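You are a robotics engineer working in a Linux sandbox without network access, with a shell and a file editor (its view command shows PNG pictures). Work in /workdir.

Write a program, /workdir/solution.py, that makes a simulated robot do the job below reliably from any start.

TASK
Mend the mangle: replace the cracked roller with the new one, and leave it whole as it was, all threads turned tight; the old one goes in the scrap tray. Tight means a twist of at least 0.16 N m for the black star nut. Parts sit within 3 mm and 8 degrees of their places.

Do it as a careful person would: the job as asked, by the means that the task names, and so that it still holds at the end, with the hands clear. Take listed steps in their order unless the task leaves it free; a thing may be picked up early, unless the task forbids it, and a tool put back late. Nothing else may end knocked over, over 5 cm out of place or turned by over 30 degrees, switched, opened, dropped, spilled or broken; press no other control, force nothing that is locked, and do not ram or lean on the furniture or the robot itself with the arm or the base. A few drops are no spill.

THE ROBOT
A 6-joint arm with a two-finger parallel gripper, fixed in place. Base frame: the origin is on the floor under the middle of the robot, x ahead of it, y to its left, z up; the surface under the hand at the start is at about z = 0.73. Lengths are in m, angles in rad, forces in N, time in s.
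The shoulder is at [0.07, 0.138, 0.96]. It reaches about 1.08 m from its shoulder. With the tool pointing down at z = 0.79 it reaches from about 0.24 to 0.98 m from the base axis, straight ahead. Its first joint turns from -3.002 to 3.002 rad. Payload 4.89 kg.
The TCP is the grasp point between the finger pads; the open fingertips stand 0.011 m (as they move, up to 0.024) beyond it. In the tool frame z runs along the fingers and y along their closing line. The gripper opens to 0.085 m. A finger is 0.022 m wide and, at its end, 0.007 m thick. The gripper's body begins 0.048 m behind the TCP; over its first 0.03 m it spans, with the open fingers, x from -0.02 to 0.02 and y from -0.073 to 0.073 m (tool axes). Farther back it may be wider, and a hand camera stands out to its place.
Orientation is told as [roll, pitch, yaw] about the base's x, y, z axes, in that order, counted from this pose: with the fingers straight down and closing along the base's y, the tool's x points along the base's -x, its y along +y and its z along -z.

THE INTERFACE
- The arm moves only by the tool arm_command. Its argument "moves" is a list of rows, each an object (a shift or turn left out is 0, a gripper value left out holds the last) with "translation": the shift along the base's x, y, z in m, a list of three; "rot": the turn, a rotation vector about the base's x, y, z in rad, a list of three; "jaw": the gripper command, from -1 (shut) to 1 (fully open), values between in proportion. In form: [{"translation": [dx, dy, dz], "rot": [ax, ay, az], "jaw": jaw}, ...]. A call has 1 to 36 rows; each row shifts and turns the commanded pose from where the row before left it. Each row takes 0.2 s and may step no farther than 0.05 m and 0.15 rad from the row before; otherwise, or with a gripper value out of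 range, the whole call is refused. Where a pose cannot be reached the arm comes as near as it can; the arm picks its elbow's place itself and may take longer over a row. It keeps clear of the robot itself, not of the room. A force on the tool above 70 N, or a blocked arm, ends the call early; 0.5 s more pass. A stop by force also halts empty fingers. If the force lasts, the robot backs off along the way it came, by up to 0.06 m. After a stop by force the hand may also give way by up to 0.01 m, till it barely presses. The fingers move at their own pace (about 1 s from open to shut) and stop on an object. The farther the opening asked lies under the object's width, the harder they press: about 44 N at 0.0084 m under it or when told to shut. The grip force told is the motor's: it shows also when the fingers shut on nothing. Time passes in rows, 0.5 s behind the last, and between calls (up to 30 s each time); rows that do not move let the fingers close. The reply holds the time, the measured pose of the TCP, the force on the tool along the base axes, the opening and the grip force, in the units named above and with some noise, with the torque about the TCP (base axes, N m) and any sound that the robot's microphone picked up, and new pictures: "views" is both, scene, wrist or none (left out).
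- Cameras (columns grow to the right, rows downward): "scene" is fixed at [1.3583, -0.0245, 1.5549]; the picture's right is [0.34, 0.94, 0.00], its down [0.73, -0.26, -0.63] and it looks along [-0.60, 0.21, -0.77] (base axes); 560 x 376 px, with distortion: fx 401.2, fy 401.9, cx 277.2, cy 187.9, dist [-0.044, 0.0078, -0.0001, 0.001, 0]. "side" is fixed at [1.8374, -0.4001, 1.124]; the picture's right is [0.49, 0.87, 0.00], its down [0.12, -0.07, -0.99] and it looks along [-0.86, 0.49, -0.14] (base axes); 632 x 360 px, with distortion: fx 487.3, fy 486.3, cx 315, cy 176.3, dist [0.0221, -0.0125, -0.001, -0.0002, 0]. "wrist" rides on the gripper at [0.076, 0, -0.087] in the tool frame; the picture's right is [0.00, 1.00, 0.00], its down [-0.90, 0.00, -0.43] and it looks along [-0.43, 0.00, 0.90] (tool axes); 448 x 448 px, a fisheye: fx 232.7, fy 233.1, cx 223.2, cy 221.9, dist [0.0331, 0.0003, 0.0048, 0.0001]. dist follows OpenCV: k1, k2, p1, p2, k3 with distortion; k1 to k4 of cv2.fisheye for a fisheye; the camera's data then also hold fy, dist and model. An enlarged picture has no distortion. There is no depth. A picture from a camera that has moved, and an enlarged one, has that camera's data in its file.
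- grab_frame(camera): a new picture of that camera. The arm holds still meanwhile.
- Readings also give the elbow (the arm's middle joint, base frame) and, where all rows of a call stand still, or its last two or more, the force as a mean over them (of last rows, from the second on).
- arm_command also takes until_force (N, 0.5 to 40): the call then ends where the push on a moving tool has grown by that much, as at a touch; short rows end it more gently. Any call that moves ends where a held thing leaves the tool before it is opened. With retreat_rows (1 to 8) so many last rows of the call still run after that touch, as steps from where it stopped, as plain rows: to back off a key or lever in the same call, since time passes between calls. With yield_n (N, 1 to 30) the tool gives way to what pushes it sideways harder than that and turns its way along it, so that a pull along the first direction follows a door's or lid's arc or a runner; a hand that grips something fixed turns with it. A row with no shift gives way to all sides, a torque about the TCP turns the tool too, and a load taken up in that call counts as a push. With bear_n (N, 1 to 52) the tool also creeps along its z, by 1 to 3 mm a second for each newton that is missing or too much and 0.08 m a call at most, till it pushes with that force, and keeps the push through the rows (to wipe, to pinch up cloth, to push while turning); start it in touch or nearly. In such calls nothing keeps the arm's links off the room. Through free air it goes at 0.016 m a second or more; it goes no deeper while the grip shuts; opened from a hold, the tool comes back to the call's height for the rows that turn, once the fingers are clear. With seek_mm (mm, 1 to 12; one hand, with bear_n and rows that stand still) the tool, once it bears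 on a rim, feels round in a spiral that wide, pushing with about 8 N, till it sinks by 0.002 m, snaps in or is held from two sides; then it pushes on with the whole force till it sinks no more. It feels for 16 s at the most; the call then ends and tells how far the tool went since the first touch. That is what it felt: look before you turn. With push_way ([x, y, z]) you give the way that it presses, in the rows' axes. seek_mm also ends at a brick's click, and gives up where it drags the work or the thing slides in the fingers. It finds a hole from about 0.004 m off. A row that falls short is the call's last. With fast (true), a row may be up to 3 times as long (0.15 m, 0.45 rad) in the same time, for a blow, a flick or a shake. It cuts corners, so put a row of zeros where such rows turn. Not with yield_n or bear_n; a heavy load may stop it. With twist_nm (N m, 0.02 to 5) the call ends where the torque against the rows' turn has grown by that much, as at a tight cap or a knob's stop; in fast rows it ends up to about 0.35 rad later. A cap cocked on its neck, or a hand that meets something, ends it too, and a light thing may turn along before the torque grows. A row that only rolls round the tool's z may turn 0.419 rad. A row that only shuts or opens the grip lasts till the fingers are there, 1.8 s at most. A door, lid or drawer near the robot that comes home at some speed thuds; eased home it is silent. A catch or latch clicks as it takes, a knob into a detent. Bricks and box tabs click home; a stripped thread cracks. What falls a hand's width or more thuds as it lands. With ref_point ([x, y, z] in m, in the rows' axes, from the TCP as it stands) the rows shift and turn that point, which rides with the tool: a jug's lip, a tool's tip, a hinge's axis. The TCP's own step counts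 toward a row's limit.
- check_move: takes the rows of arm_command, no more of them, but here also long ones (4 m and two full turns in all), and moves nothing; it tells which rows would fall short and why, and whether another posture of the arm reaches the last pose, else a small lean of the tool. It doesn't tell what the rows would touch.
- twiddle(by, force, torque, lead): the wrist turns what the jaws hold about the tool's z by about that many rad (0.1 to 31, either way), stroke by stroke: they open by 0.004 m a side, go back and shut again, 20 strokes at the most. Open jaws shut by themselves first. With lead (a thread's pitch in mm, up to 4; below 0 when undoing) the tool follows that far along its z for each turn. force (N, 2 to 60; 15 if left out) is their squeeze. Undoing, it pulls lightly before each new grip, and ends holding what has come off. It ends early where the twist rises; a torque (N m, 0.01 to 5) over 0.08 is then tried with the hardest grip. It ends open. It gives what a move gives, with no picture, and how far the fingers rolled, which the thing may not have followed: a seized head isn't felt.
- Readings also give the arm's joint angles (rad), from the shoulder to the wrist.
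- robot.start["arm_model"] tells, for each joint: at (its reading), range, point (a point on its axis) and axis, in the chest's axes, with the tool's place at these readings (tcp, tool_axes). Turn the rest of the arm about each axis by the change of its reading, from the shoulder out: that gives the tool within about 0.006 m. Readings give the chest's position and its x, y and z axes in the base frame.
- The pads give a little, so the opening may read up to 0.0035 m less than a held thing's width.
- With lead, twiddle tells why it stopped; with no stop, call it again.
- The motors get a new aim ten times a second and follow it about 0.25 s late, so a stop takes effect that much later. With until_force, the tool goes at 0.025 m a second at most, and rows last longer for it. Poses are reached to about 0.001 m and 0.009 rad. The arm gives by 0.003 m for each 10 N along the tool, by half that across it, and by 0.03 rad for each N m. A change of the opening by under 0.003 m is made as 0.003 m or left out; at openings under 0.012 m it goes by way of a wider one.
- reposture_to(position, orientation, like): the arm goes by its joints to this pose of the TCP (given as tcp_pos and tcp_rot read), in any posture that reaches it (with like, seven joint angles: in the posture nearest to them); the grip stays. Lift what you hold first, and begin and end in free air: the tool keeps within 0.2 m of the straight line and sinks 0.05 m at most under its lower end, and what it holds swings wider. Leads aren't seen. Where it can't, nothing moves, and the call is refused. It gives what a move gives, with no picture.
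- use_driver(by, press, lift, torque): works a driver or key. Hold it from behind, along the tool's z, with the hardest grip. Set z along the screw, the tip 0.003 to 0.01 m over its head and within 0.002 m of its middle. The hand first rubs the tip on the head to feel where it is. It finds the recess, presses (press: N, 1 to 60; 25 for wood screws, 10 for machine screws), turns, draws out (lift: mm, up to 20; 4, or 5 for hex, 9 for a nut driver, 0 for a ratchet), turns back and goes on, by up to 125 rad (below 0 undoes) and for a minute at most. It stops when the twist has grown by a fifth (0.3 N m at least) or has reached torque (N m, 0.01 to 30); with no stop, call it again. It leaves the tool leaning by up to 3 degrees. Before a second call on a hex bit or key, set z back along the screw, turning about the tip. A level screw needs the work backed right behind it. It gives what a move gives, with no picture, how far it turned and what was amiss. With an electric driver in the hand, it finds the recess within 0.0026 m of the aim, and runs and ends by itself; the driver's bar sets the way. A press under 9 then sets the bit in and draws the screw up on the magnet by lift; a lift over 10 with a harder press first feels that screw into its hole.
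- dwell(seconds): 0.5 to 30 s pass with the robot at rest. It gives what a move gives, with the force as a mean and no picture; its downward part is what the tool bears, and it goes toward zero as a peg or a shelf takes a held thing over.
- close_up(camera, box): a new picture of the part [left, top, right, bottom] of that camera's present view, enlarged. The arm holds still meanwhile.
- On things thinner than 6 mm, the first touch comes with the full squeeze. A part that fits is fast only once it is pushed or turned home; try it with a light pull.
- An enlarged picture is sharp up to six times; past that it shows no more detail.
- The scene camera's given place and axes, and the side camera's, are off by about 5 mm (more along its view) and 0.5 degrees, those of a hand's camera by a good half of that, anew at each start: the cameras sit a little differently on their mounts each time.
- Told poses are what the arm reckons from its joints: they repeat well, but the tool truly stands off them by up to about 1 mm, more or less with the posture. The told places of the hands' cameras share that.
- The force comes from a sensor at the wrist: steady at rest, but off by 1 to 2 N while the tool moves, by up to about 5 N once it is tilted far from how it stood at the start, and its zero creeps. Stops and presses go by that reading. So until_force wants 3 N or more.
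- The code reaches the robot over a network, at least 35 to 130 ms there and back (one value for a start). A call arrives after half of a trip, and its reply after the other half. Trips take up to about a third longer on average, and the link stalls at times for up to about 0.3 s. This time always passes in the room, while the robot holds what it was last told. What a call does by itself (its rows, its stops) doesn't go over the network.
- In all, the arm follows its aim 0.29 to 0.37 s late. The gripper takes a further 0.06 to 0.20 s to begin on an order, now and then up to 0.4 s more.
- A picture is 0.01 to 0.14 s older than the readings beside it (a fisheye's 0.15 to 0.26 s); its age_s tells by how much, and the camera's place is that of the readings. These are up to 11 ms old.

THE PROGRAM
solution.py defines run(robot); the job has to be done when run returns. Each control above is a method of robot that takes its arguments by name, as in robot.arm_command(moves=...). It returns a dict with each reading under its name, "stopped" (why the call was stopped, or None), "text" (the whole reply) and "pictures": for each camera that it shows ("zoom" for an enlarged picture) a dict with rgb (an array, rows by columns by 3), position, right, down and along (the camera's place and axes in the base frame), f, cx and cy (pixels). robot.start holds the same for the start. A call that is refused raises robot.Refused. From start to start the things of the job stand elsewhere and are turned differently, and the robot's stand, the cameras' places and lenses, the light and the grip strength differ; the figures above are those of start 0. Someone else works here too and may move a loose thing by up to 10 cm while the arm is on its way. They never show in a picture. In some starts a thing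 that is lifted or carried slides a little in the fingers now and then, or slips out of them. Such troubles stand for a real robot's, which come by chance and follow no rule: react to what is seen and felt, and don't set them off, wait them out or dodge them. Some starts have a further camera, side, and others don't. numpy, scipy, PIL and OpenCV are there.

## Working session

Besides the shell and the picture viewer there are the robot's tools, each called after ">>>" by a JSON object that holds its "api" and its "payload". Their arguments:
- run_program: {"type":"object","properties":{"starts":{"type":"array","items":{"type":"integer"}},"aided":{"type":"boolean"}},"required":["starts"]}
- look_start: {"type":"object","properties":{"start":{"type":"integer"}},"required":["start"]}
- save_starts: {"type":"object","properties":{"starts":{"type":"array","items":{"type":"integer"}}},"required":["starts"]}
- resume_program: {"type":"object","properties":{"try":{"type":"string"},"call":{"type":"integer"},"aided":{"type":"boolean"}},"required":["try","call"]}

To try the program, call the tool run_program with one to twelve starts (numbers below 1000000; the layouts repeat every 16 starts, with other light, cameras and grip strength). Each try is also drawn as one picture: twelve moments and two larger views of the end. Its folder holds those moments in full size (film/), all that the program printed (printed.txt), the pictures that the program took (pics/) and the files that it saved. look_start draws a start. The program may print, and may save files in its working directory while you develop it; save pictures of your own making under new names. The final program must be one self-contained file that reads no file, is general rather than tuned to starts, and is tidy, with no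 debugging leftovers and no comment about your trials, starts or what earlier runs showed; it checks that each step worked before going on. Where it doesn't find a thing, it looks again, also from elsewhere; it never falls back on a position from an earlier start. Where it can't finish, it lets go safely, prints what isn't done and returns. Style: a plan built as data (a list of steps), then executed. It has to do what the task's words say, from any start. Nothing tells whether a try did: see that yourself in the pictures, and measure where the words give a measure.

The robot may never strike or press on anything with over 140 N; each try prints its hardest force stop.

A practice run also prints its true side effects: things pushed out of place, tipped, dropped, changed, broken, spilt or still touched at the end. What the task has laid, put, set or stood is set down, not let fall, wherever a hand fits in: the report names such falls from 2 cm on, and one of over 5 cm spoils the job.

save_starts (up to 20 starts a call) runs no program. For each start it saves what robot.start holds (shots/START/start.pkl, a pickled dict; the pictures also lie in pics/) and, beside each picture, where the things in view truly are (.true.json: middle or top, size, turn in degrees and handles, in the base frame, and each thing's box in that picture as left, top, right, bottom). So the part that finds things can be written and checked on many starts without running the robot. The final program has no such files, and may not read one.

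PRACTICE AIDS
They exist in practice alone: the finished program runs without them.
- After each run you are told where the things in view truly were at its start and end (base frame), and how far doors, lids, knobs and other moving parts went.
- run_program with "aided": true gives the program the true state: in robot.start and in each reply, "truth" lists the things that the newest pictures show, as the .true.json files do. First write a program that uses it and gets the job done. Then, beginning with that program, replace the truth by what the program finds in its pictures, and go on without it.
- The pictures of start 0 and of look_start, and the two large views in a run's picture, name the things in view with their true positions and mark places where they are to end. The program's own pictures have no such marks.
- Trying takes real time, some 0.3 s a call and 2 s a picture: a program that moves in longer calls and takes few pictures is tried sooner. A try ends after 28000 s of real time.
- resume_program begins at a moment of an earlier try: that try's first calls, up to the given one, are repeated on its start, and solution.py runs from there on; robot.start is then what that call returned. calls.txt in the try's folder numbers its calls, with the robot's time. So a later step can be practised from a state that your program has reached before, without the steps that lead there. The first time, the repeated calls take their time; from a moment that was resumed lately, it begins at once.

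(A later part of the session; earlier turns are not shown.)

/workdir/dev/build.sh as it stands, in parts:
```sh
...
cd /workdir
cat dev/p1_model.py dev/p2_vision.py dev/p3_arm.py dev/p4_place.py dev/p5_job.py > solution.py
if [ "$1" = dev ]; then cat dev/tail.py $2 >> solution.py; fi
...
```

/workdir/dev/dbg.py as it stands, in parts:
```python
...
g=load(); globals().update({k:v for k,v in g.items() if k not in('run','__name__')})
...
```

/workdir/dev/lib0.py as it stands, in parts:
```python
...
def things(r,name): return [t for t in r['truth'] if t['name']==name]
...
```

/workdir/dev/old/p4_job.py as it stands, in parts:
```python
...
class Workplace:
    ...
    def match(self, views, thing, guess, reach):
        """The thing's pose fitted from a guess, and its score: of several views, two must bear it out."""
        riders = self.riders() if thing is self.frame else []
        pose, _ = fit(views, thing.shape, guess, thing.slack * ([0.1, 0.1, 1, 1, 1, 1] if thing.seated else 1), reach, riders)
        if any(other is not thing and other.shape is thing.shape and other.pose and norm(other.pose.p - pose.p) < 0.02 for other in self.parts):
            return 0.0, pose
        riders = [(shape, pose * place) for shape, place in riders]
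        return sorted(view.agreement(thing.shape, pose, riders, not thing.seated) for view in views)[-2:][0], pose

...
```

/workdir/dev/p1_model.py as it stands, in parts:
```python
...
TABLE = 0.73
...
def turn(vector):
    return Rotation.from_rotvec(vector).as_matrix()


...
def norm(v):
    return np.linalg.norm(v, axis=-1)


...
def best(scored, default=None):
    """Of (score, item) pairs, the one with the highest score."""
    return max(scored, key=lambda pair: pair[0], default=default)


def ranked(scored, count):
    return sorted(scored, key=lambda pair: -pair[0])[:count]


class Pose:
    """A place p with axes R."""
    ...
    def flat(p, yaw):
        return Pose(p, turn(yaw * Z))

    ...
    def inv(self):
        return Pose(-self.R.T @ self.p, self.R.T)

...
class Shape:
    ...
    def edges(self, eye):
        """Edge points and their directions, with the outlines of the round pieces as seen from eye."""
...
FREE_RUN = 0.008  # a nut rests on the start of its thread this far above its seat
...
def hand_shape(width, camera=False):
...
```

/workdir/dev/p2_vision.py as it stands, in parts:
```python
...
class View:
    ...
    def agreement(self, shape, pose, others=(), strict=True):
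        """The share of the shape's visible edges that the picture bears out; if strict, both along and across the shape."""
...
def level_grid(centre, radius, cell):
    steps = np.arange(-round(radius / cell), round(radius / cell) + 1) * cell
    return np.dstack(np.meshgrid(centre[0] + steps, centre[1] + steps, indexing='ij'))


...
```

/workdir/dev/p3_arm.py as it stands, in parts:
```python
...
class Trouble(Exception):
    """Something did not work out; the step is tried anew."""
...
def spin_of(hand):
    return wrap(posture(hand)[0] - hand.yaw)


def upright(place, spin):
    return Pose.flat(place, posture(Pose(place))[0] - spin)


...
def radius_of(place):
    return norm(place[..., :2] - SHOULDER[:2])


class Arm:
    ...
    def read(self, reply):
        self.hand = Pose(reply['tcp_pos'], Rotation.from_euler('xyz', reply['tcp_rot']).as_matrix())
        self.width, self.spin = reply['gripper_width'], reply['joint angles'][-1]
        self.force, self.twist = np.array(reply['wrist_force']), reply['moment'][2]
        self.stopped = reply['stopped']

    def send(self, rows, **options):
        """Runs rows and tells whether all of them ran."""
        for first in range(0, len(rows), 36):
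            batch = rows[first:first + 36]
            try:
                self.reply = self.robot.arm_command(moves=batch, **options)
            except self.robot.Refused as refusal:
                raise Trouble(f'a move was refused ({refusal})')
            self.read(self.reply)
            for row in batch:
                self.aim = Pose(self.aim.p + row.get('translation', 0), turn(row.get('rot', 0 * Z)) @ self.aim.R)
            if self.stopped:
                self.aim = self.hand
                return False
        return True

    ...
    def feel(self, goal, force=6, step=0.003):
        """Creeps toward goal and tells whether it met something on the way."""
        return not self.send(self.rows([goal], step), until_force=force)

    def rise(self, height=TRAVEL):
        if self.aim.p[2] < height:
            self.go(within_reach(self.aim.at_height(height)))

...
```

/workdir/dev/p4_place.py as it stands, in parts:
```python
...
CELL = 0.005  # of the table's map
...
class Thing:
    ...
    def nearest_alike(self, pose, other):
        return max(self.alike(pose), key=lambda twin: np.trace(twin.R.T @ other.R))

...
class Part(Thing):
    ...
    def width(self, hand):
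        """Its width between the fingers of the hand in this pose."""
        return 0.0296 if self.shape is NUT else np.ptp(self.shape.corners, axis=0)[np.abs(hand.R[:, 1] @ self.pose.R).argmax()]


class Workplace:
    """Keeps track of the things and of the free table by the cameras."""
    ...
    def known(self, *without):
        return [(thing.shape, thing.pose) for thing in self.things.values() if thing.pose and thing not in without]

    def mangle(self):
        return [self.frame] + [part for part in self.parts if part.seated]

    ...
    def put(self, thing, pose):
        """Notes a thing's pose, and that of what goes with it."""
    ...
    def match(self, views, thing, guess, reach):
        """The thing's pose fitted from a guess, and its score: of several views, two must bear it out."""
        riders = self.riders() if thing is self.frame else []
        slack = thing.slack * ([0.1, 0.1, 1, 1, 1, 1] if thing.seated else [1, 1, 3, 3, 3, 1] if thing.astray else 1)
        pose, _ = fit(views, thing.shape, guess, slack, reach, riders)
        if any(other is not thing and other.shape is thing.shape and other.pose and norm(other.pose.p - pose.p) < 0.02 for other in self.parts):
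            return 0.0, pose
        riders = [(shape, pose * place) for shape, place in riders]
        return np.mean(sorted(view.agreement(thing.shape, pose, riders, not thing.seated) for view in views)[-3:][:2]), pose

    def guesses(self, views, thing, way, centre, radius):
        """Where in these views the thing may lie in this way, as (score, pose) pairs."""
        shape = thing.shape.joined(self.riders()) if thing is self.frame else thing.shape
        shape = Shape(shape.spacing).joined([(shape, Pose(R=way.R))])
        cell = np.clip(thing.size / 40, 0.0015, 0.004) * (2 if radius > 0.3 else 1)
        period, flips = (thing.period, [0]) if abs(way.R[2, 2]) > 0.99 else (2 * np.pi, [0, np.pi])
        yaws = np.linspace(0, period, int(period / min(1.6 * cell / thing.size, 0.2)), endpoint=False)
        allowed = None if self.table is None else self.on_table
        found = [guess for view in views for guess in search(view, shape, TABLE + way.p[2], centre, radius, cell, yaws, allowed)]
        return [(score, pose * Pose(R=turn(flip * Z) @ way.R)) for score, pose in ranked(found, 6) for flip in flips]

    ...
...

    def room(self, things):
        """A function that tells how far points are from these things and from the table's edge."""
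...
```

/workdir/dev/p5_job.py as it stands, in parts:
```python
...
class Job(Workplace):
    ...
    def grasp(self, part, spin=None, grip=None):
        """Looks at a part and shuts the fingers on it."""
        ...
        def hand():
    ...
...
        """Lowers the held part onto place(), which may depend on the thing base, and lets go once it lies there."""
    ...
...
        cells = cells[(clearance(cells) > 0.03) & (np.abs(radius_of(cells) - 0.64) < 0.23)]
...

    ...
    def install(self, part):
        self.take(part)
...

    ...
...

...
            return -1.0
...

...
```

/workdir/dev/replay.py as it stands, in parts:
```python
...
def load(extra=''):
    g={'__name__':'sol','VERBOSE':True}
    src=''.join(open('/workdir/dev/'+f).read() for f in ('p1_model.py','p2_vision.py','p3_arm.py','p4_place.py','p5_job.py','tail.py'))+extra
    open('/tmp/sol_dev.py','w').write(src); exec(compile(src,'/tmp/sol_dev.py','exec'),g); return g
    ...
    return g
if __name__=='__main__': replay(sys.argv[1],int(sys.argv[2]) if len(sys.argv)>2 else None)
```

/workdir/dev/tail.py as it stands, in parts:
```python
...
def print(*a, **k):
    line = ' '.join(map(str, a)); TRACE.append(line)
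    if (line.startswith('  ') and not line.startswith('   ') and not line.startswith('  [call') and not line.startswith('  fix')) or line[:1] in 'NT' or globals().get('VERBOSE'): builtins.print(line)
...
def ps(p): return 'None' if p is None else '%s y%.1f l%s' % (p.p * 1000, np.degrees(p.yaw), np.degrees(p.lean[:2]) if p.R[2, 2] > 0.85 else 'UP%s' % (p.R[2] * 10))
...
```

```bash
        return views

    def sweep(self, thing):
        """Looks for a lost thing from high over the mangle, then from over the middle of the table on either side."""
        middle = self.room([])(self.grid)
        places = self.grid[(middle > 0.75 * middle.max()) & (np.abs(radius_of(self.grid) - 0.64) < 0.2)]
        stands, views = [self.frame.pose.p[:2]], []
        for _ in range(3):
            views += self.views_round(stands[-1], HIGH)
            if self.spot(views[-6:], thing, 0.55):
                return
            if len(places):
                stands.append(places[np.min([norm(places - stand) for stand in stands], 0).argmax()])
        raise Trouble(f'the {thing.name} is not to be found')

    def seek(self, thing):
        """Looks for a thing from all round its last place, then farther off; a loose part may lie in any way."""
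        loose = thing.astray = thing in self.parts and not thing.seated
        if not self.held:
            self.arm.jaws(0.06)
        for radius in (0.25, 0.1, 0.1, 0.1):
            before = thing.pose.p
            if not self.spot(self.views_round(before, TRAVEL), thing, radius):
                self.sweep(thing)
            elif norm(thing.pose.p - before) < 0.03:
                if loose:
                    thing.astray, thing.seated = False, thing.off(thing.pose, self.frame.pose * thing.seat) < 0.014
                return
        raise Trouble(f'the {thing.name} is not seen from near by')

    def find(self, thing, stand):
        """Goes to the pose stand(), which depends on the thing, till the thing is seen where that pose assumes it."""
        for _ in range(4):
            before = thing.pose
            self.move(stand())
            if not self.spot([self.look()], thing):
                self.seek(thing)
                self.move(stand())
            if thing.off(before, thing.pose) < 0.008:
                return
        raise Trouble(f'the {thing.name} is seen at ever new places')

    def covered(self, things, margin=0.0):
        """The map's cells under these (shape, pose) pairs."""
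        cells = np.zeros(self.grid.shape[:2], np.uint8)
        for shape, pose in things:
            corners = np.round((pose(shape.corners)[:, 1::-1] - self.grid[0, 0, ::-1]) / CELL).astype(np.int32)
            cv2.fillConvexPoly(cells, cv2.convexHull(corners), 1)
        return ndimage.distance_transform_edt(cells == 0) * CELL <= margin if things else cells > 0

    def map_table(self, views):
        """Notes the plain table round the mangle, with that under the known things."""
        self.grid = level_grid(self.frame.pose.p, 0.7, CELL)
        votes = 0
        for view in views:
            rgb, seen = view.past(self.known()).top_view(self.grid, TABLE)
            slope = norm(np.dstack(np.gradient(np.log(rgb + 8), axis=(0, 1))))
            plain = (view.likeness(rgb, 'table') > 0.5) & (slope < 0.12)
            votes = votes + np.where(plain, 1, -1) * (seen & (norm(self.grid - view.camera.p[:2]) < 0.65))
        bare = (votes > 0) | self.covered(self.known(), 0.02) | (votes == 0) & self.covered(self.known(), 0.05)
        patches, _ = ndimage.label(ndimage.binary_opening(bare, iterations=2))
        self.table = patches == patches[len(patches) // 2, len(patches) // 2]

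    def on_table(self, places):
        planes = ConvexHull(self.grid[self.table]).equations
        return (places @ planes[:, :2].T + planes[:, 2]).max(-1) < 0.02

    def behind(self, places):
        """How far places lie beyond the row of tray and new roller, seen from the mangle: tall things may overhang there."""
        point, way = self.back
        return (places[..., :2] - point) @ way

    def room(self, things):
        """A function that tells how far points are from these things and from the table's edge."""
        distance = ndimage.distance_transform_edt(np.pad(self.table & ~self.covered(things), 1)) * CELL

        def clearance(points):
            cells = np.clip(np.round((points[..., :2] - self.grid[0, 0]) / CELL).astype(int) + 1, 0, len(distance) - 1)
            return distance[cells[..., 0], cells[..., 1]]
        return clearance

    def gap(self, hand, part):
        """How near the open hand in this pose comes to anything but the part."""
        others = [(shape, pose) for shape, pose in self.known(part, *self.mangle() * part.seated) if norm((pose.p - hand.p)[:2]) < 0.35]
        points = [pose(np.vstack([shape.corners, shape.edges(Z)[0]])) for shape, pose in others]
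        return hand_shape(0.05, camera=True).gap(hand.inv()(np.vstack(points))) if points else 1.0

    def awkward(self, hand, part, spin=None):
        """The cost of a pose of the hand: it should have room, be within reach and take little turning."""
        own = spin_of(hand)
        return (abs(own - (self.arm.spin if spin is None else spin)) + 0.5 * abs(own) * (spin is None) + 100 * (abs(own) > SPIN)
                + 1000 * max(0.008 - self.gap(hand, part), 0) + 1000 * max(posture(hand)[1] - LONGEST, 0))
E
cat > dev/p5_job.py <<'E'


# ---------------------------------------------------------------- the steps

SNUG, FIRM = 0.15, 0.48  # N m: the twist at which a nut has come down, and that to which it is drawn up
HOLDS = 0.2  # N m that a tight nut withstands backward
REGRIP = 2.4  # the wrist's roll at which a stroke begins
TIP = -0.52  # the hand's pitch when it takes a tumbled part to tip it up


class Job(Workplace):

    def __init__(self, robot):
        super().__init__(robot)
        self.way_home = Pose()
        self.shunned = []

    # ------------------------------------------------------------ looking round

    def find_mangle(self):
        """Takes hints from the fixed cameras and checks them with the hand's, from a safe distance."""
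        arm, start, hints = self.arm, self.robot.start, []
        for name, picture in start['pictures'].items():
            if name != 'wrist':
                hints += self.guesses([View(picture)], self.frame, lie(0), SHOULDER + 0.3 * X, 1.0)[:2 if name == 'scene' else 1]
        places = [pose.p for _, pose in ranked(hints, 3) if 0.3 < radius_of(pose.p) < 1.1]
        places += [SHOULDER + turn(angle * Z) @ outward(arm.hand.p) * 0.7 for angle in (0, -0.6, 0.6, -1.2, 1.2)]
        height, inner = max(start['tcp_pos'][2], 1.02), radius_of(np.array(start['tcp_pos']))
        for place in places:
            spin = np.copysign(1.57, arm.spin)
            for radius, z in ((inner, height), (max(radius_of(place) - 0.25, 0.4), 1.02)):
                self.move(upright((SHOULDER + radius * outward(place)) * [1, 1, 0] + z * Z, spin))
            self.put(self.frame, Pose.flat([*place[:2], TABLE], 0))
            self.far_views.append(self.look())
            if self.spot(self.far_views[-1:], self.frame, 0.3):
                for view in self.far_views:
                    self.balance(view)
                return
        raise Trouble('the mangle is not to be found')

    def survey(self):
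        """Looks at the mangle from all round: that corrects the hand camera's told place and shows the free table."""
        frame = self.frame
        views = self.views_round(frame.pose.p, HIGH)
        for spin, end in zip(np.copysign(0.8, self.arm.spin) * np.array([3, 1, -1, -3]), (-1, 1, -1, 1)):
            place = frame.pose([0.06 * end, 0, 0])
            place[2] = TRAVEL
            self.move(within_reach(upright(place - max(radius_of(place) - 0.88, 0) * outward(place), spin)))
            views.append(self.look())
        places = [frame.pose.p[:2] for view in views if self.spot([view], frame)]
        if len(places) < 5:
            raise Trouble('the mangle is not seen from all round')
        pose = Pose.flat([*np.mean(places, 0), TABLE], frame.pose.yaw)
        pose, fix = fit(views, FRAME.joined(self.riders()), pose, reach=0.012, fix=self.fix)
        pose, fix = fit(views, FRAME, pose, reach=0.003, others=self.riders(), fix=fix)
        self.put(frame, pose)
        if sum(view.agreement(FRAME, pose, self.known(frame)) < SEEN for view in views) > 1:
            raise Trouble('the views of the mangle do not agree')
        self.fix, frame.slack = fix, ON_TABLE
        for view in self.far_views:
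            view.correct(fix)
        self.map_table(self.far_views + views)
        for thing in (self.new, self.tray):
            if not self.spot(self.far_views + views[:3], thing, 0.55):
                self.sweep(thing)
        self.map_table(self.far_views + views)
        point, way = self.tray.pose.p[:2], unit(np.cross(self.new.pose.p - self.tray.pose.p, Z))[:2]
        self.back = point, way * np.sign((point - pose.p[:2]) @ way)

    # ------------------------------------------------------------ taking and setting down

    def grasp(self, part, spin=None, grip=None):
        """Looks at a part and shuts the fingers on it."""
        arm = self.arm

        def hand():
            place = part.pose.p
            if part.shape is NUT and part.seated:
                return upright((self.frame.pose * part.seat).at_height(place[2]).p + part.grip, arm.spin)
            if part.tumbled:
                hands = [self.tipping_axes(part) * Pose.flat(0.02 * Z, yaw) for yaw in (0, np.pi)]
            else:
                hands = [pose * Pose(part.grip if grip is None else grip) for pose in part.alike(Pose.flat(place, part.pose.yaw))]
            return min((within_reach(pose, place) for pose in hands), key=lambda pose: self.awkward(pose, part, spin))

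        for stand in (lambda: within_reach(hand().at_height(TRAVEL)), lambda: hand() + 0.032 * Z)[:1 + int(part.pose.p[2] < 0.825)]:
            self.open_for(part.width(hand()))
            self.find(part, stand)
        if part.shape is NUT and part.seated:
            arm.roll(self.biting(part, spin or 0))
        self.open_for(part.width(hand()))
        self.close_on(part, hand())

    def open_for(self, width):
        if abs(self.arm.width - width - 0.018) > 0.003:
            self.arm.jaws(width + 0.018)

    def close_on(self, part, goal):
        arm = self.arm
        arm.go(goal * Pose(0.03 * Z))
        if arm.feel(goal, 8, 0.005):
            raise Trouble(f'the fingers met something on their way to the {part.name}')
        arm.jaws(0)
        if abs(arm.width - part.width(goal)) > 0.003:
            part.astray = not part.seated
            raise Trouble(f'the fingers have not got the {part.name}')
        self.span = arm.width
        self.note_hold(part)

    def note_hold(self, part):
        """The fingers centre a part and square it up, all but its tilt between the pads."""
        hold = self.arm.hand.inv() * part.pose
        across = unit(hold.R[1] * [1, 1, 0]) if part.shape is NUT else np.round(hold.R[1])
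        self.held, self.hold = part, Pose(hold.p * [1, 0, 1], turn(swing(hold.R @ across, Y)) @ hold.R)

    def release(self, margin=0.016):
        part, self.held = self.held, None
        part.pose = self.arm.hand * self.hold
        part.bite = self.arm.hand.yaw - self.frame.pose.yaw if part.seated else None
        self.arm.jaws(self.span + margin)

    def lower(self):
        """Lets the held part down where it is, till it touches, and draws the hand back."""
        self.arm.feel(self.arm.aim.at_height(TABLE), 5)
        self.held.astray = True
        self.release()
        self.arm.go(self.arm.aim * Pose(0.04 * Z))

    def draw_out(self, part, force=15):
        """Lifts the held part off its seat, unless it sticks."""
        start = self.arm.aim
        if self.arm.feel(start + part.depth * Z, force, 0.004):
            self.mind_grip()
            self.arm.go(start)
            return False
        part.seated = False
        return True

    def take(self, part):
        if self.held is not part:
            self.stand_up(part)
            self.grasp(part)
        if part.tumbled:
            self.lower()
            raise Trouble(f'the {part.name} is not upright')
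        if part.seated and not self.draw_out(part):
            self.release()
            raise Trouble(f'the {part.name} sticks')
        self.arm.rise()

    def carrying(self, place):
        """The hand's pose that brings the held part to this place, where it can the same way round as it was."""
        part = self.held
        hands = [pose * self.hold.inv() for pose in part.alike(place)]
        costs = [self.awkward(hand, part) + 8 * (k > 0 and part.shape is not NUT) + 1000 * (hand.R[2, 2] < 0.7) for k, hand in enumerate(hands)]
        return hands[np.argmin(costs)]

    def set_down(self, part, place, base=None, depth=0.04, play=0.004):
        """Lowers the held part onto place(), which may depend on the thing base, and lets go once it lies there."""
        arm = self.arm

        def over(height):
            hand = self.carrying(place()) + depth * Z
            return within_reach(hand.at_height(max(hand.p[2], height)))

        if base:
            self.find(base, lambda: over(TRAVEL))
            self.find(base, lambda: over(0))
        else:
            self.move(over(0))
            self.look()
        goal = self.carrying(place())
        arm.go(goal + depth * Z)
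        arm.feel(goal + -0.008 * Z)
        self.look()
        if abs(part.pose.p[2] - place().p[2]) + min(part.size, 0.1) * angle_between(part.pose.R[:, 2], place().R[:, 2]) / 2 > play:
            raise Trouble(f'the {part.name} does not come down onto its place')
        self.release()
        part.seated = base is self.frame
        arm.go(arm.aim + 0.04 * Z)
        if not self.spot([self.look()], part):
            part.seated = False
            self.seek(part)
        if part.off(part.pose, place()) > 4 * play:
            raise Trouble(f'the {part.name} has not stayed in its place')

    def free_cells(self, clearance, stride):
        """Free places on the table within easy reach, and what each costs for being near an edge or an earlier mishap."""
        cells = self.grid[::stride, ::stride].reshape(-1, 2)
        cells = cells[(clearance(cells) > 0.03) & (np.abs(radius_of(cells) - 0.64) < 0.23)]
        cost = 10 * np.maximum(self.behind(cells) + 0.05, 0) + 1.5 * np.maximum(0.16 - self.room([])(cells), 0)
        return cells, cost + sum(10 * np.maximum(0.12 - norm(cells - place[:2]), 0) for place in self.shunned)

    def free_spot(self, part, taken):
        """A place on the table near the mangle with room for the part and the fingers."""
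        clearance = self.room(taken)
        cells, risk = self.free_cells(clearance, 2)
        spine = np.linspace(-1, 1, 9)[:, None] * max(part.size - 0.016, 0) * X
        choices = []
        for swivel in np.radians(np.arange(-90, 90, 15) if part.size > 0.05 else [0]):
            yaw = self.frame.pose.yaw + swivel
            room = clearance(cells[:, None] + (spine @ turn(yaw * Z).T)[:, :2]).min(1)
            cost = risk + norm(cells - (self.frame.pose * part.seat).p[:2]) + 0.05 * abs(swivel) + 15 * np.maximum(0.065 - room, 0)
            choices += [(-cost[k], Pose.flat([*cells[k], TABLE], yaw) * part.lies[0]) for k in np.argsort(cost)[:8] if room[k] > 0.03]
        if not choices:
            raise Trouble(f'there is no room on the table for the {part.name}')
        return best(choices)[1]

    def lay_aside(self, part):
        self.take(part)
        taken = self.known(part)
        if self.bar.seated:
            taken.append((BAR, self.free_spot(self.bar, taken)))
        place = self.free_spot(part, taken)
        self.shunned.append(place.p)
        self.set_down(part, lambda: place)
        self.shunned.pop()

    def scrap(self, part):
        self.take(part)
        self.set_down(part, lambda: self.tray.pose * part.lies[1], self.tray, 0.04, 0.006)

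    def install(self, part):
        self.take(part)
        short = FREE_RUN * (part.shape is NUT)
        self.set_down(part, lambda: self.frame.pose * part.seat + short * Z, self.frame, part.depth - short, 0.0025)

    # ------------------------------------------------------------ parts that have fallen

    def tipping_axes(self, part):
        """Level axes at a tumbled part's middle; turning it about their y brings its top up."""
        way = part.pose.R[:, 0] if part.pose.R[2, 2] < -0.85 else -part.pose.R[:, 2]
        return Pose.flat(part.pose.p, np.arctan2(way[1], way[0]))

    def leeway(self, axes, clearance):
        """How much room the hand and the wrist have when they lean over to tip a part at these axes."""
        _, stretch, joints = posture(axes * Pose(R=turn((TIP + np.pi / 2) * Y)))
        if stretch > LONGEST - 0.02 or abs(spin_of(axes)) > 1.7:
            return -1.0
        return min(clearance(axes(np.outer(np.linspace(-0.1, 0.16, 8), X))).min(), clearance(joints).min(), 0.075)

    def tipping_place(self, part):
        clearance = self.room(self.known(part))
        choices = []
        for cell, risk in zip(*self.free_cells(clearance, 6)):
            for spin in (-1.5, -1.0, -0.5, 0.5, 1.0, 1.5):
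                axes = upright([*cell, TABLE + self.rest_height(part)], spin)
                choices.append((self.leeway(axes, clearance) - 0.05 * risk - 0.01 * norm(axes.p - part.pose.p), axes))
        return best(choices)[1], clearance

    @staticmethod
    def rest_height(part):
        return -(part.shape.corners @ part.pose.R[2]).min()

    def tip(self, part):
        """Turns a tumbled part toward upright, by a quarter turn at most, where the leaning hand has room."""
        arm = self.arm
        axes, (roomy, clearance) = self.tipping_axes(part), self.tipping_place(part)
        if self.leeway(axes, clearance) < self.leeway(roomy, clearance) - 0.015:
            self.grasp(part)
            arm.rise()
            place = roomy * self.tipping_axes(part).inv() * part.pose
            self.set_down(part, lambda: place)
            axes = Pose.flat(part.pose.p, roomy.yaw)
        pitches = TIP + np.linspace(0, min(angle_between(part.pose.R[:, 2], Z), np.pi / 2), 13)
        hands = [axes * Pose(R=turn(pitch * Y)) * Pose(0.0205 * Z) for pitch in pitches]
        self.open_for(part.width(axes))
        self.move(axes + 0.08 * Z)
        self.close_on(part, hands[0])
        arm.go(*[hand + 0.02 * Z for hand in hands], step=0.01)
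        self.mind_grip()
        self.lower()
        arm.go(axes + 0.1 * Z)

    def stand_up(self, part):
        """Finds a part that has gone astray, and tips it till it stands upright."""
        for _ in range(6):
            if part.astray:
                self.seek(part)
            if not part.tumbled:
                return
            self.tip(part)
        raise Trouble(f'the {part.name} will not stand upright')

    # ------------------------------------------------------------ the nuts

    def biting(self, nut, spin):
        """The wrist's roll near spin at which the fingers meet the nut's rim as they left it, so that they don't turn it as they shut."""
        if nut.bite is None:
            return spin
        return spin + wrap(upright(nut.pose.p, spin).yaw - self.frame.pose.yaw - nut.bite, nut.period)

    def regrip(self, nut, spin):
        arm = self.arm
        self.release(0.011)
        spin = self.biting(nut, spin)
        arm.roll(spin)
        arm.go(upright((self.frame.pose * nut.seat).at_height(arm.aim.p[2]).p, spin))
        arm.jaws(0)
        self.note_hold(nut)
        self.mind_grip()

    def run_out(self, nut):
        """How far the hand holds the nut above its seat."""
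        return self.arm.aim.p[2] - nut.grip[2] - nut.seat.p[2] - TABLE

    def unscrew(self, nut):
        self.stand_up(nut)
        if not nut.seated:
            return
        self.grasp(nut, REGRIP)
        for _ in range(14):
            if not self.arm.roll(-SPIN, PITCH * (self.run_out(nut) < FREE_RUN)):
                raise Trouble(f'the {nut.name} does not turn')
            if self.run_out(nut) > FREE_RUN and self.draw_out(nut, 6):
                return
            self.regrip(nut, REGRIP)
        raise Trouble(f'the {nut.name} does not come off')

    def screw_down(self, nut):
        if not nut.seated:
            self.install(nut)
        self.grasp(nut, -REGRIP)
        for _ in range(14):
            near = self.run_out(nut) < 0.0012
            if self.arm.roll(SPIN, PITCH * (self.run_out(nut) > 0), 0.16 if near else 0.4, twist_nm=SNUG):
                self.regrip(nut, -REGRIP)
            elif self.run_out(nut) < 0.003:
                return self.tighten(nut)
            else:
                self.arm.roll(-SPIN, PITCH)
                raise Trouble(f'the {nut.name} binds before it is down')
        raise Trouble(f'the {nut.name} does not run down its thread')

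    def draw_up(self, nut):
        """Turns the held nut in short steps till it takes the twist FIRM or the fingers slip on it; tells how far it gave."""
        arm, turned, gave, most = self.arm, 0.0, 0.0, 0.0
        while arm.twist < FIRM and (most < 1.5 * HOLDS or turned < gave + 0.7):
            if arm.spin > SPIN - 0.1:
                self.regrip(nut, -1.0)
            step = np.interp(arm.twist, (0.1, 0.3, 0.45), (0.1, 0.05, 0.03))
            if turned > 12 or not arm.roll(arm.spin + step):
                raise Trouble(f'the {nut.name} does not get tight')
            turned += step
            if arm.twist > most + 0.03:
                most, gave = arm.twist, turned
        return gave

    def holds(self):
        """Whether the held nut withstands the twist HOLDS backward."""
        for _ in range(20):
            self.arm.roll(self.arm.spin - 0.012)
            if self.arm.twist < -HOLDS:
                return True
        return False

    def tighten(self, nut):
        """Draws a nut up, tries it backward and draws it up again. Where it gives, the other nut is no longer sure."""
        arm = self.arm
        if self.held is not nut:
            self.grasp(nut, 0)
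        elif abs(arm.spin) > 1.5:
            self.regrip(nut, 0)
        gave = self.draw_up(nut)
        holds = self.holds()
        if not holds:
            arm.roll(arm.spin - 0.6)
        if max(gave, self.draw_up(nut)) > 0.4:
            for each in self.nuts:
                each.tight = False
        self.release()
        arm.rise()
        self.find(nut, lambda: arm.aim.at_height(TRAVEL))
        if nut.pose.p[2] - TABLE - nut.seat.p[2] > 0.0025:
            raise Trouble(f'the {nut.name} is not down on the bar')
        nut.tight = holds

    def even_up(self):
        """Tightening one nut can ease the other: goes from one to the other till both hold."""
        for nut in self.nuts * 3:
            if not nut.tight:
                self.tighten(nut)
        if not all(nut.tight for nut in self.nuts):
            raise Trouble('the nuts do not both hold')

    # ------------------------------------------------------------ the whole mangle

    def stand_for_mangle(self, home, margin, reach):
        """The free pose nearest to home that the mangle can be carried to, with both nuts within reach."""
        now, clearance = self.frame.pose, self.room(self.known(*self.mangle()))
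        outline = np.array([(x, y, 0) for x in np.linspace(-0.134, 0.134, 10) for y in both(0.054)] + [(x, 0, 0) for x in (-0.19, -0.14, 0.14, 0.19)])
        places = level_grid(home.p, 0.3, 0.01).reshape(-1, 1, 2)
        least, choices = min(clearance(now(outline)).min(), 0.015), []
        for swivel in np.radians(np.arange(-60, 61, 10)):
            change = wrap(home.yaw + swivel - now.yaw, np.pi)
            rooms = [clearance(now.p[:2] + share * (places - now.p[:2]) + (outline @ turn((now.yaw + share * change) * Z).T)[:, :2]).min(1)
                     for share in np.linspace(0, 1, 7)[1:]]
            studs = places + np.outer(both(STUD_X), turn((now.yaw + change) * Z)[:2, 0])
            cost = (norm(places[:, 0] - home.p[:2]) + 0.1 * abs(swivel) + 4 * np.maximum(margin - rooms[-1], 0)
                    + 100 * (np.min(rooms, 0) < least) + 100 * (radius_of(studs).max(1) > reach))
            choices.append((-cost.min(), Pose.flat([*places[cost.argmin(), 0], TABLE], now.yaw + change)))
        merit, pose = best(choices)
        if merit < -100:
            raise Trouble('there is no free way for the mangle')
        return pose

    def shift_mangle(self, margin, reach):
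        """Carries the whole mangle by its bar, just clear of the table, and notes its way home."""
        arm, frame = self.arm, self.frame
        self.grasp(self.bar, 0, 0.005 * Z)
        home = frame.pose * self.way_home
        goal = self.stand_for_mangle(home, margin, reach)
        self.held, start = None, arm.aim
        try:
            arm.go(start + 0.013 * Z, step=0.003)
            arm.send(arm.rows([goal * frame.pose.inv() * start + 0.013 * Z], 0.012, 0.06))
            self.put(frame, Pose.flat((arm.hand * start.inv() * frame.pose).at_height(TABLE).p, arm.hand.yaw - start.yaw + frame.pose.yaw))
            arm.send(arm.rows([arm.aim.at_height(start.p[2] - 0.001)], 0.003))
            arm.jaws(0.05)
            arm.rise()
            self.find(frame, lambda: within_reach(arm.aim.at_height(0.93)))
        finally:
            self.way_home = frame.pose.inv() * home
        if frame.off(frame.pose, goal) > 0.015:
            raise Trouble('the mangle has not arrived')

    def draw_near(self):
        if max(radius_of(self.frame.pose(nut.seat.p)) for nut in self.nuts) > 0.885:
            self.shift_mangle(0.04, 0.86)

    def put_back(self):
        if self.frame.off(self.way_home, Pose()) > 0.015:
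            self.shift_mangle(0.005, np.inf)

    def inspect(self):
        """Looks the closed mangle over from all round."""
        views = self.views_round(self.frame.pose.p, 0.93)
        for part in (self.bar, *self.nuts):
            if not self.spot(views, part) or part.off(part.pose, self.frame.pose * part.seat) > 0.008:
                raise Trouble(f'the {part.name} is not seen in its place')

    def withdraw(self):
        """Sets down whatever is still in the hand, and brings the hand clear."""
        if self.held:
            self.lower()
        self.arm.rise()
        place = (self.frame.pose or self.arm.hand).at_height(1.0).p
        self.move(within_reach(upright(place - 0.1 * outward(place), self.arm.spin)))

    def recover(self, afresh):
        """Brings the hand up into free air, with the part if that is loose in it; afresh: the part is laid aside, to be taken anew."""
        if self.held and self.held.seated:
            self.release()
        try:
            self.mind_grip()
        except Trouble as trouble:
            print(f'  {trouble}')
        if not self.held:
            self.arm.jaws(0.05)
        self.arm.rise()
        if self.held and afresh:
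            self.lay_aside(self.held)


PLAN = [
    ('find the mangle', Job.find_mangle),
    ('survey the table', Job.survey),
    ('bring the mangle within reach', Job.draw_near),
    ('unscrew the {}', Job.unscrew, 'first nut'),
    ('lay the {} aside', Job.lay_aside, 'first nut'),
    ('unscrew the {}', Job.unscrew, 'second nut'),
    ('lay the {} aside', Job.lay_aside, 'second nut'),
    ('lay the {} aside', Job.lay_aside, 'spring bar'),
    ('lay the {} aside', Job.lay_aside, 'first block'),
    ('lay the {} aside', Job.lay_aside, 'second block'),
    ('put the {} in the scrap tray', Job.scrap, 'cracked roller'),
    ('fit the {}', Job.install, 'new roller'),
    ('fit the {}', Job.install, 'first block'),
    ('fit the {}', Job.install, 'second block'),
    ('fit the {}', Job.install, 'spring bar'),
    ('set the {} on its stud', Job.install, 'first nut'),
    ('screw the {} down', Job.screw_down, 'first nut'),
    ('set the {} on its stud', Job.install, 'second nut'),
    ('screw the {} down', Job.screw_down, 'second nut'),
    ('make sure that both nuts are tight', Job.even_up),
    ('put the mangle back', Job.put_back),
    ('look the mangle over', Job.inspect),
    ('withdraw the hand', Job.withdraw),
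]


def attempt(job, step, names, tries=6):
    for number in range(tries):
        try:
            if number:
                job.recover(afresh=number % 2 == 0)
            step(job, *(job.things[name] for name in names))
            return True
        except Trouble as trouble:
            print(f'  {trouble}')
    return False


def run(robot):
    job = Job(robot)
    for number, (words, step, *names) in enumerate(PLAN):
        print(words.format(*names))
        if not attempt(job, step, names):
            attempt(job, lambda job: job.recover(afresh=True), (), 1)
            attempt(job, Job.withdraw, (), 2)
            print('Not done: ' + '; '.join(words.format(*names) for words, _, *names in PLAN[number:]))
            return
    print('The mangle is mended.')
E
git mv 2>/dev/null; rm dev/p4_job.py; sed -i 's/^import copy$/import copy\nimport itertools/' dev/p1_model.py
sed -i 's#dev/p4_job.py#dev/p4_place.py dev/p5_job.py#' dev/build.sh; sed -i "s#'p4_job.py'#'p4_place.py','p5_job.py'#" dev/replay.py
python3 - <<'E'
def sub(f,a,b,n=1):
    s=open(f).read(); assert s.count(a)==n,(f,a,s.count(a)); open(f,'w').write(s.replace(a,b))
f='/workdir/dev/tail.py'
sub(f,"def attempt(job, step, names):","def attempt(job, step, names, *a):")
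sub(f,"r = _attempt(job, step, names)","r = _attempt(job, step, names, *a)")
sub(f,"'%s y%.1f l%s' % (p.p * 1000, np.degrees(p.yaw), np.degrees(p.lean[:2]))","'%s y%.1f l%s' % (p.p * 1000, np.degrees(p.yaw), np.degrees(p.lean[:2]) if p.R[2, 2] > 0.85 else 'UP%s' % (p.R[2] * 10))")
sub(f,"    if s.width < 0.034: print(","    if s.width < 0.034 and abs(spin - s0) > 0.2: print(")
sub(f,"    r = _roll(s, spin, lead, step, **k)\n","    s0 = s.spin; r = _roll(s, spin, lead, step, **k); TW.append('%.0f' % (s.twist * 100))\n")
sub(f,"_attempt = attempt\n","""TW = []
def logged(name):
    f = getattr(Job, name)
    def g(s, *a):
        TW.clear(); s0 = s.arm.spin; r = f(s, *a); print('    #%d %s %s -> %s roll %.2f: %s' % (len(LOG) - 1, name, s.held and s.held.name, r, s.arm.spin - s0, ' '.join(TW))); return r
    setattr(Job, name, g)
logged('draw_up'); logged('holds')
_attempt = attempt
""")
sub(f,"r.get('stopped') or r.get('sound')","r.get('stopped') or r.get('heard')")
sub(f,"r.get('sound', '')","r.get('heard') or ''")
E
dev/build.sh dev; python3 -m pyflakes solution.py 2>&1 | head
```

```text
1535 solution.py
python3.13: No module named pyflakes
```

```bash
cd /workdir; cat > dev/ed.py <<'E'
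def sub(f,a,b,n=1):
    f='/workdir/dev/'+{'1':'p1_model.py','2':'p2_vision.py','3':'p3_arm.py','4':'p4_place.py','5':'p5_job.py'}.get(f,f)
    s=open(f).read(); assert s.count(a)==n,(f,a,s.count(a)); open(f,'w').write(s.replace(a,b))
E
python3 - <<'E'
import sys; sys.path.insert(0,'/workdir/dev')
from ed import sub
sub('4',"np.mean(sorted(view.agreement(thing.shape, pose, riders, not thing.seated) for view in views)[-3:][:2]), pose","sorted(view.agreement(thing.shape, pose, riders, not thing.seated) for view in views)[-2:][0], pose")
sub('4',"ranked(found, 6)","ranked(found, 3 + len(views))")
sub('5','''    def free_cells(self, clearance, stride):
        """Free places on the table within easy reach, and what each costs for being near an edge or an earlier mishap."""
        cells = self.grid[::stride, ::stride].reshape(-1, 2)
        cells = cells[(clearance(cells) > 0.03) & (np.abs(radius_of(cells) - 0.64) < 0.23)]
        cost = 10 * np.maximum(self.behind(cells) + 0.05, 0) + 1.5 * np.maximum(0.16 - self.room([])(cells), 0)
        return cells, cost + sum(10 * np.maximum(0.12 - norm(cells - place[:2]), 0) for place in self.shunned)
''','''    def free_cells(self, clearance, stride):
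        """Free places on the table within easy reach."""
        cells = self.grid[::stride, ::stride].reshape(-1, 2)
        return cells[(clearance(cells) > 0.03) & (np.abs(radius_of(cells) - 0.64) < 0.23)]

    def risk(self, cells):
        """What places cost for lying far back, near the table's edge or near an earlier mishap."""
        cost = 10 * np.maximum(self.behind(cells) + 0.05, 0) + 1.5 * np.maximum(0.16 - self.room([])(cells), 0)
        return cost + sum(10 * np.maximum(0.12 - norm(cells - place[:2]), 0) for place in self.shunned)
''')
sub('5','''        cells, risk = self.free_cells(clearance, 2)
''','''        cells = self.free_cells(clearance, 2)
        risk = self.risk(cells)
''')
s=open('/workdir/dev/p5_job.py').read()
a=s.index('    def tipping_place'); b=s.index('        pitches = TIP')
s=s[:a]+'''    def make_room(self, part):
        """Carries a tumbled part to where the leaning hand has room, unless it has that already."""
        clearance, axes = self.room(self.known(part)), self.tipping_axes(part)
        cells = self.free_cells(clearance, 6)
        height = TABLE - (part.shape.corners @ part.pose.R[2]).min()
        choices = [(upright([*cell, height], spin), risk) for cell, risk in zip(cells, self.risk(cells)) for spin in (-1.5, -1, -0.5, 0.5, 1, 1.5)]
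        merit, roomy = best((self.leeway(place, clearance) - 0.05 * risk - 0.01 * norm(place.p - axes.p), place) for place, risk in choices)
        if self.leeway(axes, clearance) - 0.05 * self.risk(axes.p[:2]) < merit - 0.015:
            self.grasp(part)
            self.arm.rise()
            place = roomy * self.tipping_axes(part).inv() * part.pose
            self.set_down(part, lambda: place)

    def tip(self, part):
        """Turns a tumbled part toward upright, by a quarter turn at most."""
        arm, axes = self.arm, self.tipping_axes(part)
'''+s[b:]
open('/workdir/dev/p5_job.py','w').write(s)
sub('5','''                return
            self.tip(part)
''','''                return
            self.make_room(part)
            if part.tumbled:
                self.tip(part)
''')
sub('5','''            self.install(nut)
        self.grasp(nut, -REGRIP)
''','''            self.install(nut)
        self.doubt_nuts()
        self.grasp(nut, -REGRIP)
''')
sub('5','''            for each in self.nuts:
                each.tight = False
''','''            self.doubt_nuts()
''')
sub('5','''    def tighten(self, nut):
''','''    def doubt_nuts(self):
        for nut in self.nuts:
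            nut.tight = False

    def tighten(self, nut):
''')
sub('5','''        for nut in self.nuts * 3:
            if not nut.tight:
                self.tighten(nut)
        if not all(nut.tight for nut in self.nuts):
            raise Trouble('the nuts do not both hold')
''','''        for nut in self.nuts * 4:
            if not nut.tight:
                self.tighten(nut)
''')
sub('5','''        """Looks the closed mangle over from all round."""
''','''        """Looks the closed mangle over from all round."""
        if not all(nut.tight for nut in self.nuts):
            raise Trouble('the nuts do not both hold')
''')
E
cat > dev/fake.py <<'E'
"""kinematic stand-in with oracle vision: exercises the job's logic only"""
from dbg import *
class Bot:
    class Refused(Exception): pass
    def __init__(s,F,tumble=None):
        s.start=pickle.load(open('/workdir/shots/5/start.pkl','rb')); s.H=Pose(s.start['tcp_pos']); s.w=.085; s.F=F; s.T={}; s.held=None; s.ang={}; s.n=0; s.tw=0; s.tumble=tumble or {}; s.low=9
    def arm_command(s,moves,**k):
        stop=None; s.n+=1; j=g['JOB']
        for m in moves:
            t=np.array(m.get('translation',[0,0,0.])); r=np.array(m.get('rot',[0,0,0.]))
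            assert norm(t)<=.05 and (norm(r)<=.15 or norm(r)<.419 and norm(np.cross(r,s.H.R[:,2]))<.01),m
            s.H=Pose(s.H.p+t,turn(r)@s.H.R)
            if 'jaw' in m:
                s.w=(m['jaw']+1)*.0425; 
                if s.w>0 and s.held:
                    p=s.T[s.held]; P=j.things[s.held]
                    if p.p[2]<.755 and not 'roller' in s.held: print('   put',s.held,ps(p))
                    s.held=None
                if s.w==0:
                    n=min([p.name for p in j.parts],key=lambda n:norm(s.T[n].p-s.H(-.02*Z))); s.held=n; s.hold=s.H.inv()*s.T[n]; s.w=j.things[n].width(s.H); s.tw=0; s.F0=s.H.inv()*s.T['mangle'] if n=='spring bar' and j.nuts[0].seated else None; s.all={k:s.H.inv()*v for k,v in s.T.items()}
            if s.held:
                P=j.things[s.held]; s.T[s.held]=s.H*s.hold
                if s.F0:
                    for q in j.mangle(): s.T[q.name]=s.H*s.all[q.name]
                z=s.T[s.held](P.shape.corners)[:,2].min(); seat=s.T['mangle']*P.seat
                if 'nut' in s.held and P.seated:
                    a=s.ang[s.held]=s.ang.get(s.held,0)-r[2]; s.tw=float(np.clip(s.tw-r[2]*8,-.3,max(.03,a*.5))) if a>0 else .03
                    if s.tw>k.get('twist_nm',9): stop='twist'
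                elif k.get('until_force') and t[2]<0:
                    floor=seat.p[2]+FREE_RUN*('nut' in s.held) if norm((s.T[s.held].p-seat.p)[:2])<.01 else s.T[s.held].p[2]-z+TABLE+.004*(s.held=='cracked roller')
                    d=floor-s.T[s.held].p[2]
                    if d>0: s.H=s.H+d*Z; s.T[s.held]=s.H*s.hold; stop='touch'
                if s.held in s.tumble and not P.seated and s.H.p[2]>.9 and norm(t[:2])>.01:
                    s.T[s.held]=Pose.flat([*(s.T['mangle']([0,.12,0])[:2]),TABLE],2.)*P.lies[s.tumble.pop(s.held)]; s.held=None; s.w=0; stop='left'
            s.low=min(s.low,s.H(hand_shape(s.w,True).corners)[:,2].min()); assert abs(spin_of(s.H))<2.97,spin_of(s.H)
            if stop: break
        return dict(tcp_pos=s.H.p,tcp_rot=Rotation.from_matrix(s.H.R).as_euler('xyz'),gripper_width=s.w,wrist_force=[0,0,0],moment=[0,0,s.tw],stopped=stop,pictures=s.start['pictures'],t=s.n,**{'joint angles':[spin_of(s.H)]})
def go(F,tumble=None):
    b=Bot(F,tumble)
    def survey(j):
        j.put(j.frame,F); j.put(j.new,Pose.flat([.75,.42,.757],0.3)); j.tray.pose=Pose.flat([.45,.36,TABLE],.3); j.grid=level_grid(F.p,.7,CELL); j.table=(abs(j.grid[...,0]-.75)<.4)&(abs(j.grid[...,1]-.1)<.42); j.back=(np.array([.6,.39]),np.array([-.2,.98])); b.T={n:t.pose for n,t in j.things.items()}
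        b.H=j.arm.aim=j.arm.hand; j.arm.spin=spin_of(b.H)
    def spot(j,v,t,r=0):
        if t.seated: j.put(j.frame,b.T['mangle'])
        j.put(t,t.nearest_alike(b.T[t.name],t.pose)); return True
    Workplace.spot=spot; Workplace.see_held=lambda j,v:None; Workplace.balance=lambda j,v:None
    P=g['PLAN']; P[0]=('x',lambda j:None); P[1]=('s',survey)
    g['run'](b); print('lowest hand point',b.low)
    for p in g['JOB'].parts: print(p.name,ps(b.T['mangle'].inv()*b.T[p.name]))
if __name__=='__main__':
    go(Pose.flat([.9,.14,TABLE],.3),{'first nut':1,'second nut':2,'first block':1,'second block':4})
E
python3 dev/fake.py 2>&1 | grep -v "roll q6\|STOP\|\[call" | cut -c1-170
```

```text
x
s
bring the mangle within reach
unscrew the first nut
lay the first nut aside
  the arm was stopped (left)
  the first nut has slipped out
Traceback (most recent call last):
  File "/tmp/sol_dev.py", line 1533, in run
    _run(robot)
    ~~~~^^^^^^^
  File "/tmp/sol_dev.py", line 1449, in run
    if not attempt(job, step, names):
           ~~~~~~~^^^^^^^^^^^^^^^^^^
  File "/tmp/sol_dev.py", line 1525, in attempt
    r = _attempt(job, step, names, *a)
  File "/tmp/sol_dev.py", line 1438, in attempt
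    step(job, *(job.things[name] for name in names))
    ~~~~^^^^^^^^^^^^^^^^^^^^^^^^^^^^^^^^^^^^^^^^^^^^
  File "/tmp/sol_dev.py", line 1152, in lay_aside
    self.take(part)
    ~~~~~~~~~^^^^^^
  File "/tmp/sol_dev.py", line 1079, in take
    self.stand_up(part)
    ~~~~~~~~~~~~~^^^^^^
  File "/tmp/sol_dev.py", line 1217, in stand_up
    self.make_room(part)
    ~~~~~~~~~~~~~~^^^^^^
  File "/tmp/sol_dev.py", line 1192, in make_room
    self.grasp(part)
    ~~~~~~~~~~^^^^^^
  File "/tmp/sol_dev.py", line 1025, in grasp
    self.open_for(part.width(hand()))
                             ~~~~^^
  File "/tmp/sol_dev.py", line 1022, in hand
    return min((within_reach(pose, place) for pose in hands), key=lambda pose: self.awkward(pose, part, spin))
  File "/tmp/sol_dev.py", line 1022, in <lambda>
    return min((within_reach(pose, place) for pose in hands), key=lambda pose: self.awkward(pose, part, spin))
                                                                               ~~~~~~~~~~~~^^^^^^^^^^^^^^^^^^
  File "/tmp/sol_dev.py", line 938, in awkward
    + 1000 * max(0.008 - self.gap(hand, part), 0) + 1000 * max(posture(hand)[1] - LONGEST, 0))
                         ~~~~~~~~^^^^^^^^^^^^
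  File "/tmp/sol_dev.py", line 930, in gap
    others = [(shape, pose) for shape, pose in self.known(part, *self.mangle() * part.seated) if norm((pose.p - hand.p)[:2]) < 0.35]
                                                                 ~~~~~~~~~~~~~~^~~~~~~~~~~~~
TypeError: can't multiply sequence by non-int of type 'numpy.bool'

  [end call 77, t 77, real 1]
lowest hand point 0.8114333333333331
spring bar [  0.   0. 102.] y0.0 l[-0.  0.]
cracked roller [ 0.  0. 60.] y0.0 l[-0.  0.]
new roller [ 50.4 298.4  28. ] y0.0 l[-0.  0.]
first block [-95.   -0.   82.6] y0.0 l[-0.  0.]
second block [95.  -0.  82.6] y0.0 l[-0.  0.]
first nut [ -0. 120.   9.] y97.4 lUP[ -0.   0. -10.]
second nut [120.    0.  115.8] y0.0 l[-0.  0.]
```

```bash
cd /workdir; python3 - <<'E'
import sys; sys.path.insert(0,'/workdir/dev')
from ed import sub
sub('4',"""        others = [(shape, pose) for shape, pose in self.known(part, *self.mangle() * part.seated) if norm((pose.p - hand.p)[:2]) < 0.35]
        points = [pose(np.vstack([shape.corners, shape.edges(Z)[0]])) for shape, pose in others]
""","""        others = self.known(*(self.mangle() if part.seated else [part]))
        points = [pose(np.vstack([shape.corners, shape.edges(Z)[0]])) for shape, pose in others if norm((pose.p - hand.p)[:2]) < 0.35]
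""")
E
python3 dev/fake.py 2>&1 | grep -v "roll q6\|STOP\|\[call" | cut -c1-170 | tail -75
```

```text
x
s
bring the mangle within reach
unscrew the first nut
lay the first nut aside
  the arm was stopped (left)
  the first nut has slipped out
   put first nut [530.  70. 738.] y54.8 lUP[  0.  -0. -10.]
Traceback (most recent call last):
  File "/tmp/sol_dev.py", line 1533, in run
    _run(robot)
    ~~~~^^^^^^^
  File "/tmp/sol_dev.py", line 1449, in run
    if not attempt(job, step, names):
           ~~~~~~~^^^^^^^^^^^^^^^^^^
  File "/tmp/sol_dev.py", line 1525, in attempt
    r = _attempt(job, step, names, *a)
  File "/tmp/sol_dev.py", line 1438, in attempt
    step(job, *(job.things[name] for name in names))
    ~~~~^^^^^^^^^^^^^^^^^^^^^^^^^^^^^^^^^^^^^^^^^^^^
  File "/tmp/sol_dev.py", line 1152, in lay_aside
    self.take(part)
    ~~~~~~~~~^^^^^^
  File "/tmp/sol_dev.py", line 1079, in take
    self.stand_up(part)
    ~~~~~~~~~~~~~^^^^^^
  File "/tmp/sol_dev.py", line 1219, in stand_up
    self.tip(part)
    ~~~~~~~~^^^^^^
  File "/tmp/sol_dev.py", line 1203, in tip
    self.move(axes + 0.08 * Z)
    ~~~~~~~~~^^^^^^^^^^^^^^^^^
  File "/tmp/sol_dev.py", line 757, in move
    self.arm.travel(goal, 0.025 if self.held else 0.04)
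    ~~~~~~~~~~~~~~~^^^^^^^^^^^^^^^^^^^^^^^^^^^^^^^^^^^^
  File "/tmp/sol_dev.py", line 638, in travel
    self.go(*path, *([] if path and goal.p[2] >= height else [goal]), step=step)
    ~~~~~~~^^^^^^^^^^^^^^^^^^^^^^^^^^^^^^^^^^^^^^^^^^^^^^^^^^^^^^^^^^^^^^^^^^^^^
  File "/tmp/sol_dev.py", line 621, in go
    if not self.send(self.rows(poses, step)):
           ~~~~~~~~~^^^^^^^^^^^^^^^^^^^^^^^^
  File "/tmp/sol_dev.py", line 599, in send
    self.reply = self.robot.arm_command(moves=batch, **options)
                 ~~~~~~~~~~~~~~~~~~~~~~^^^^^^^^^^^^^^^^^^^^^^^^
  File "/tmp/sol_dev.py", line 1470, in call
    r = getattr(s.r, name)(**k); LOG.append((name, k, r)); s.t = r.get('t', s.t)
  File "/workdir/dev/fake.py", line 35, in arm_command
    s.low=min(s.low,s.H(hand_shape(s.w,True).corners)[:,2].min()); assert abs(spin_of(s.H))<2.97,spin_of(s.H)
                                                                          ^^^^^^^^^^^^^^^^^^^^^^
AssertionError: 2.9735646157166613

  [end call 94, t 94, real 1]
lowest hand point 0.7334866666666663
spring bar [  0.   0. 102.] y0.0 l[-0.  0.]
cracked roller [ 0.  0. 60.] y0.0 l[-0.  0.]
new roller [ 50.4 298.4  28. ] y0.0 l[-0.  0.]
first block [-95.   -0.   82.6] y0.0 l[-0.  0.]
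second block [95.  -0.  82.6] y0.0 l[-0.  0.]
first nut [-263.2   29.1    9. ] y37.6 lUP[  0.  -0. -10.]
second nut [120.    0.  115.8] y0.0 l[-0.  0.]
```

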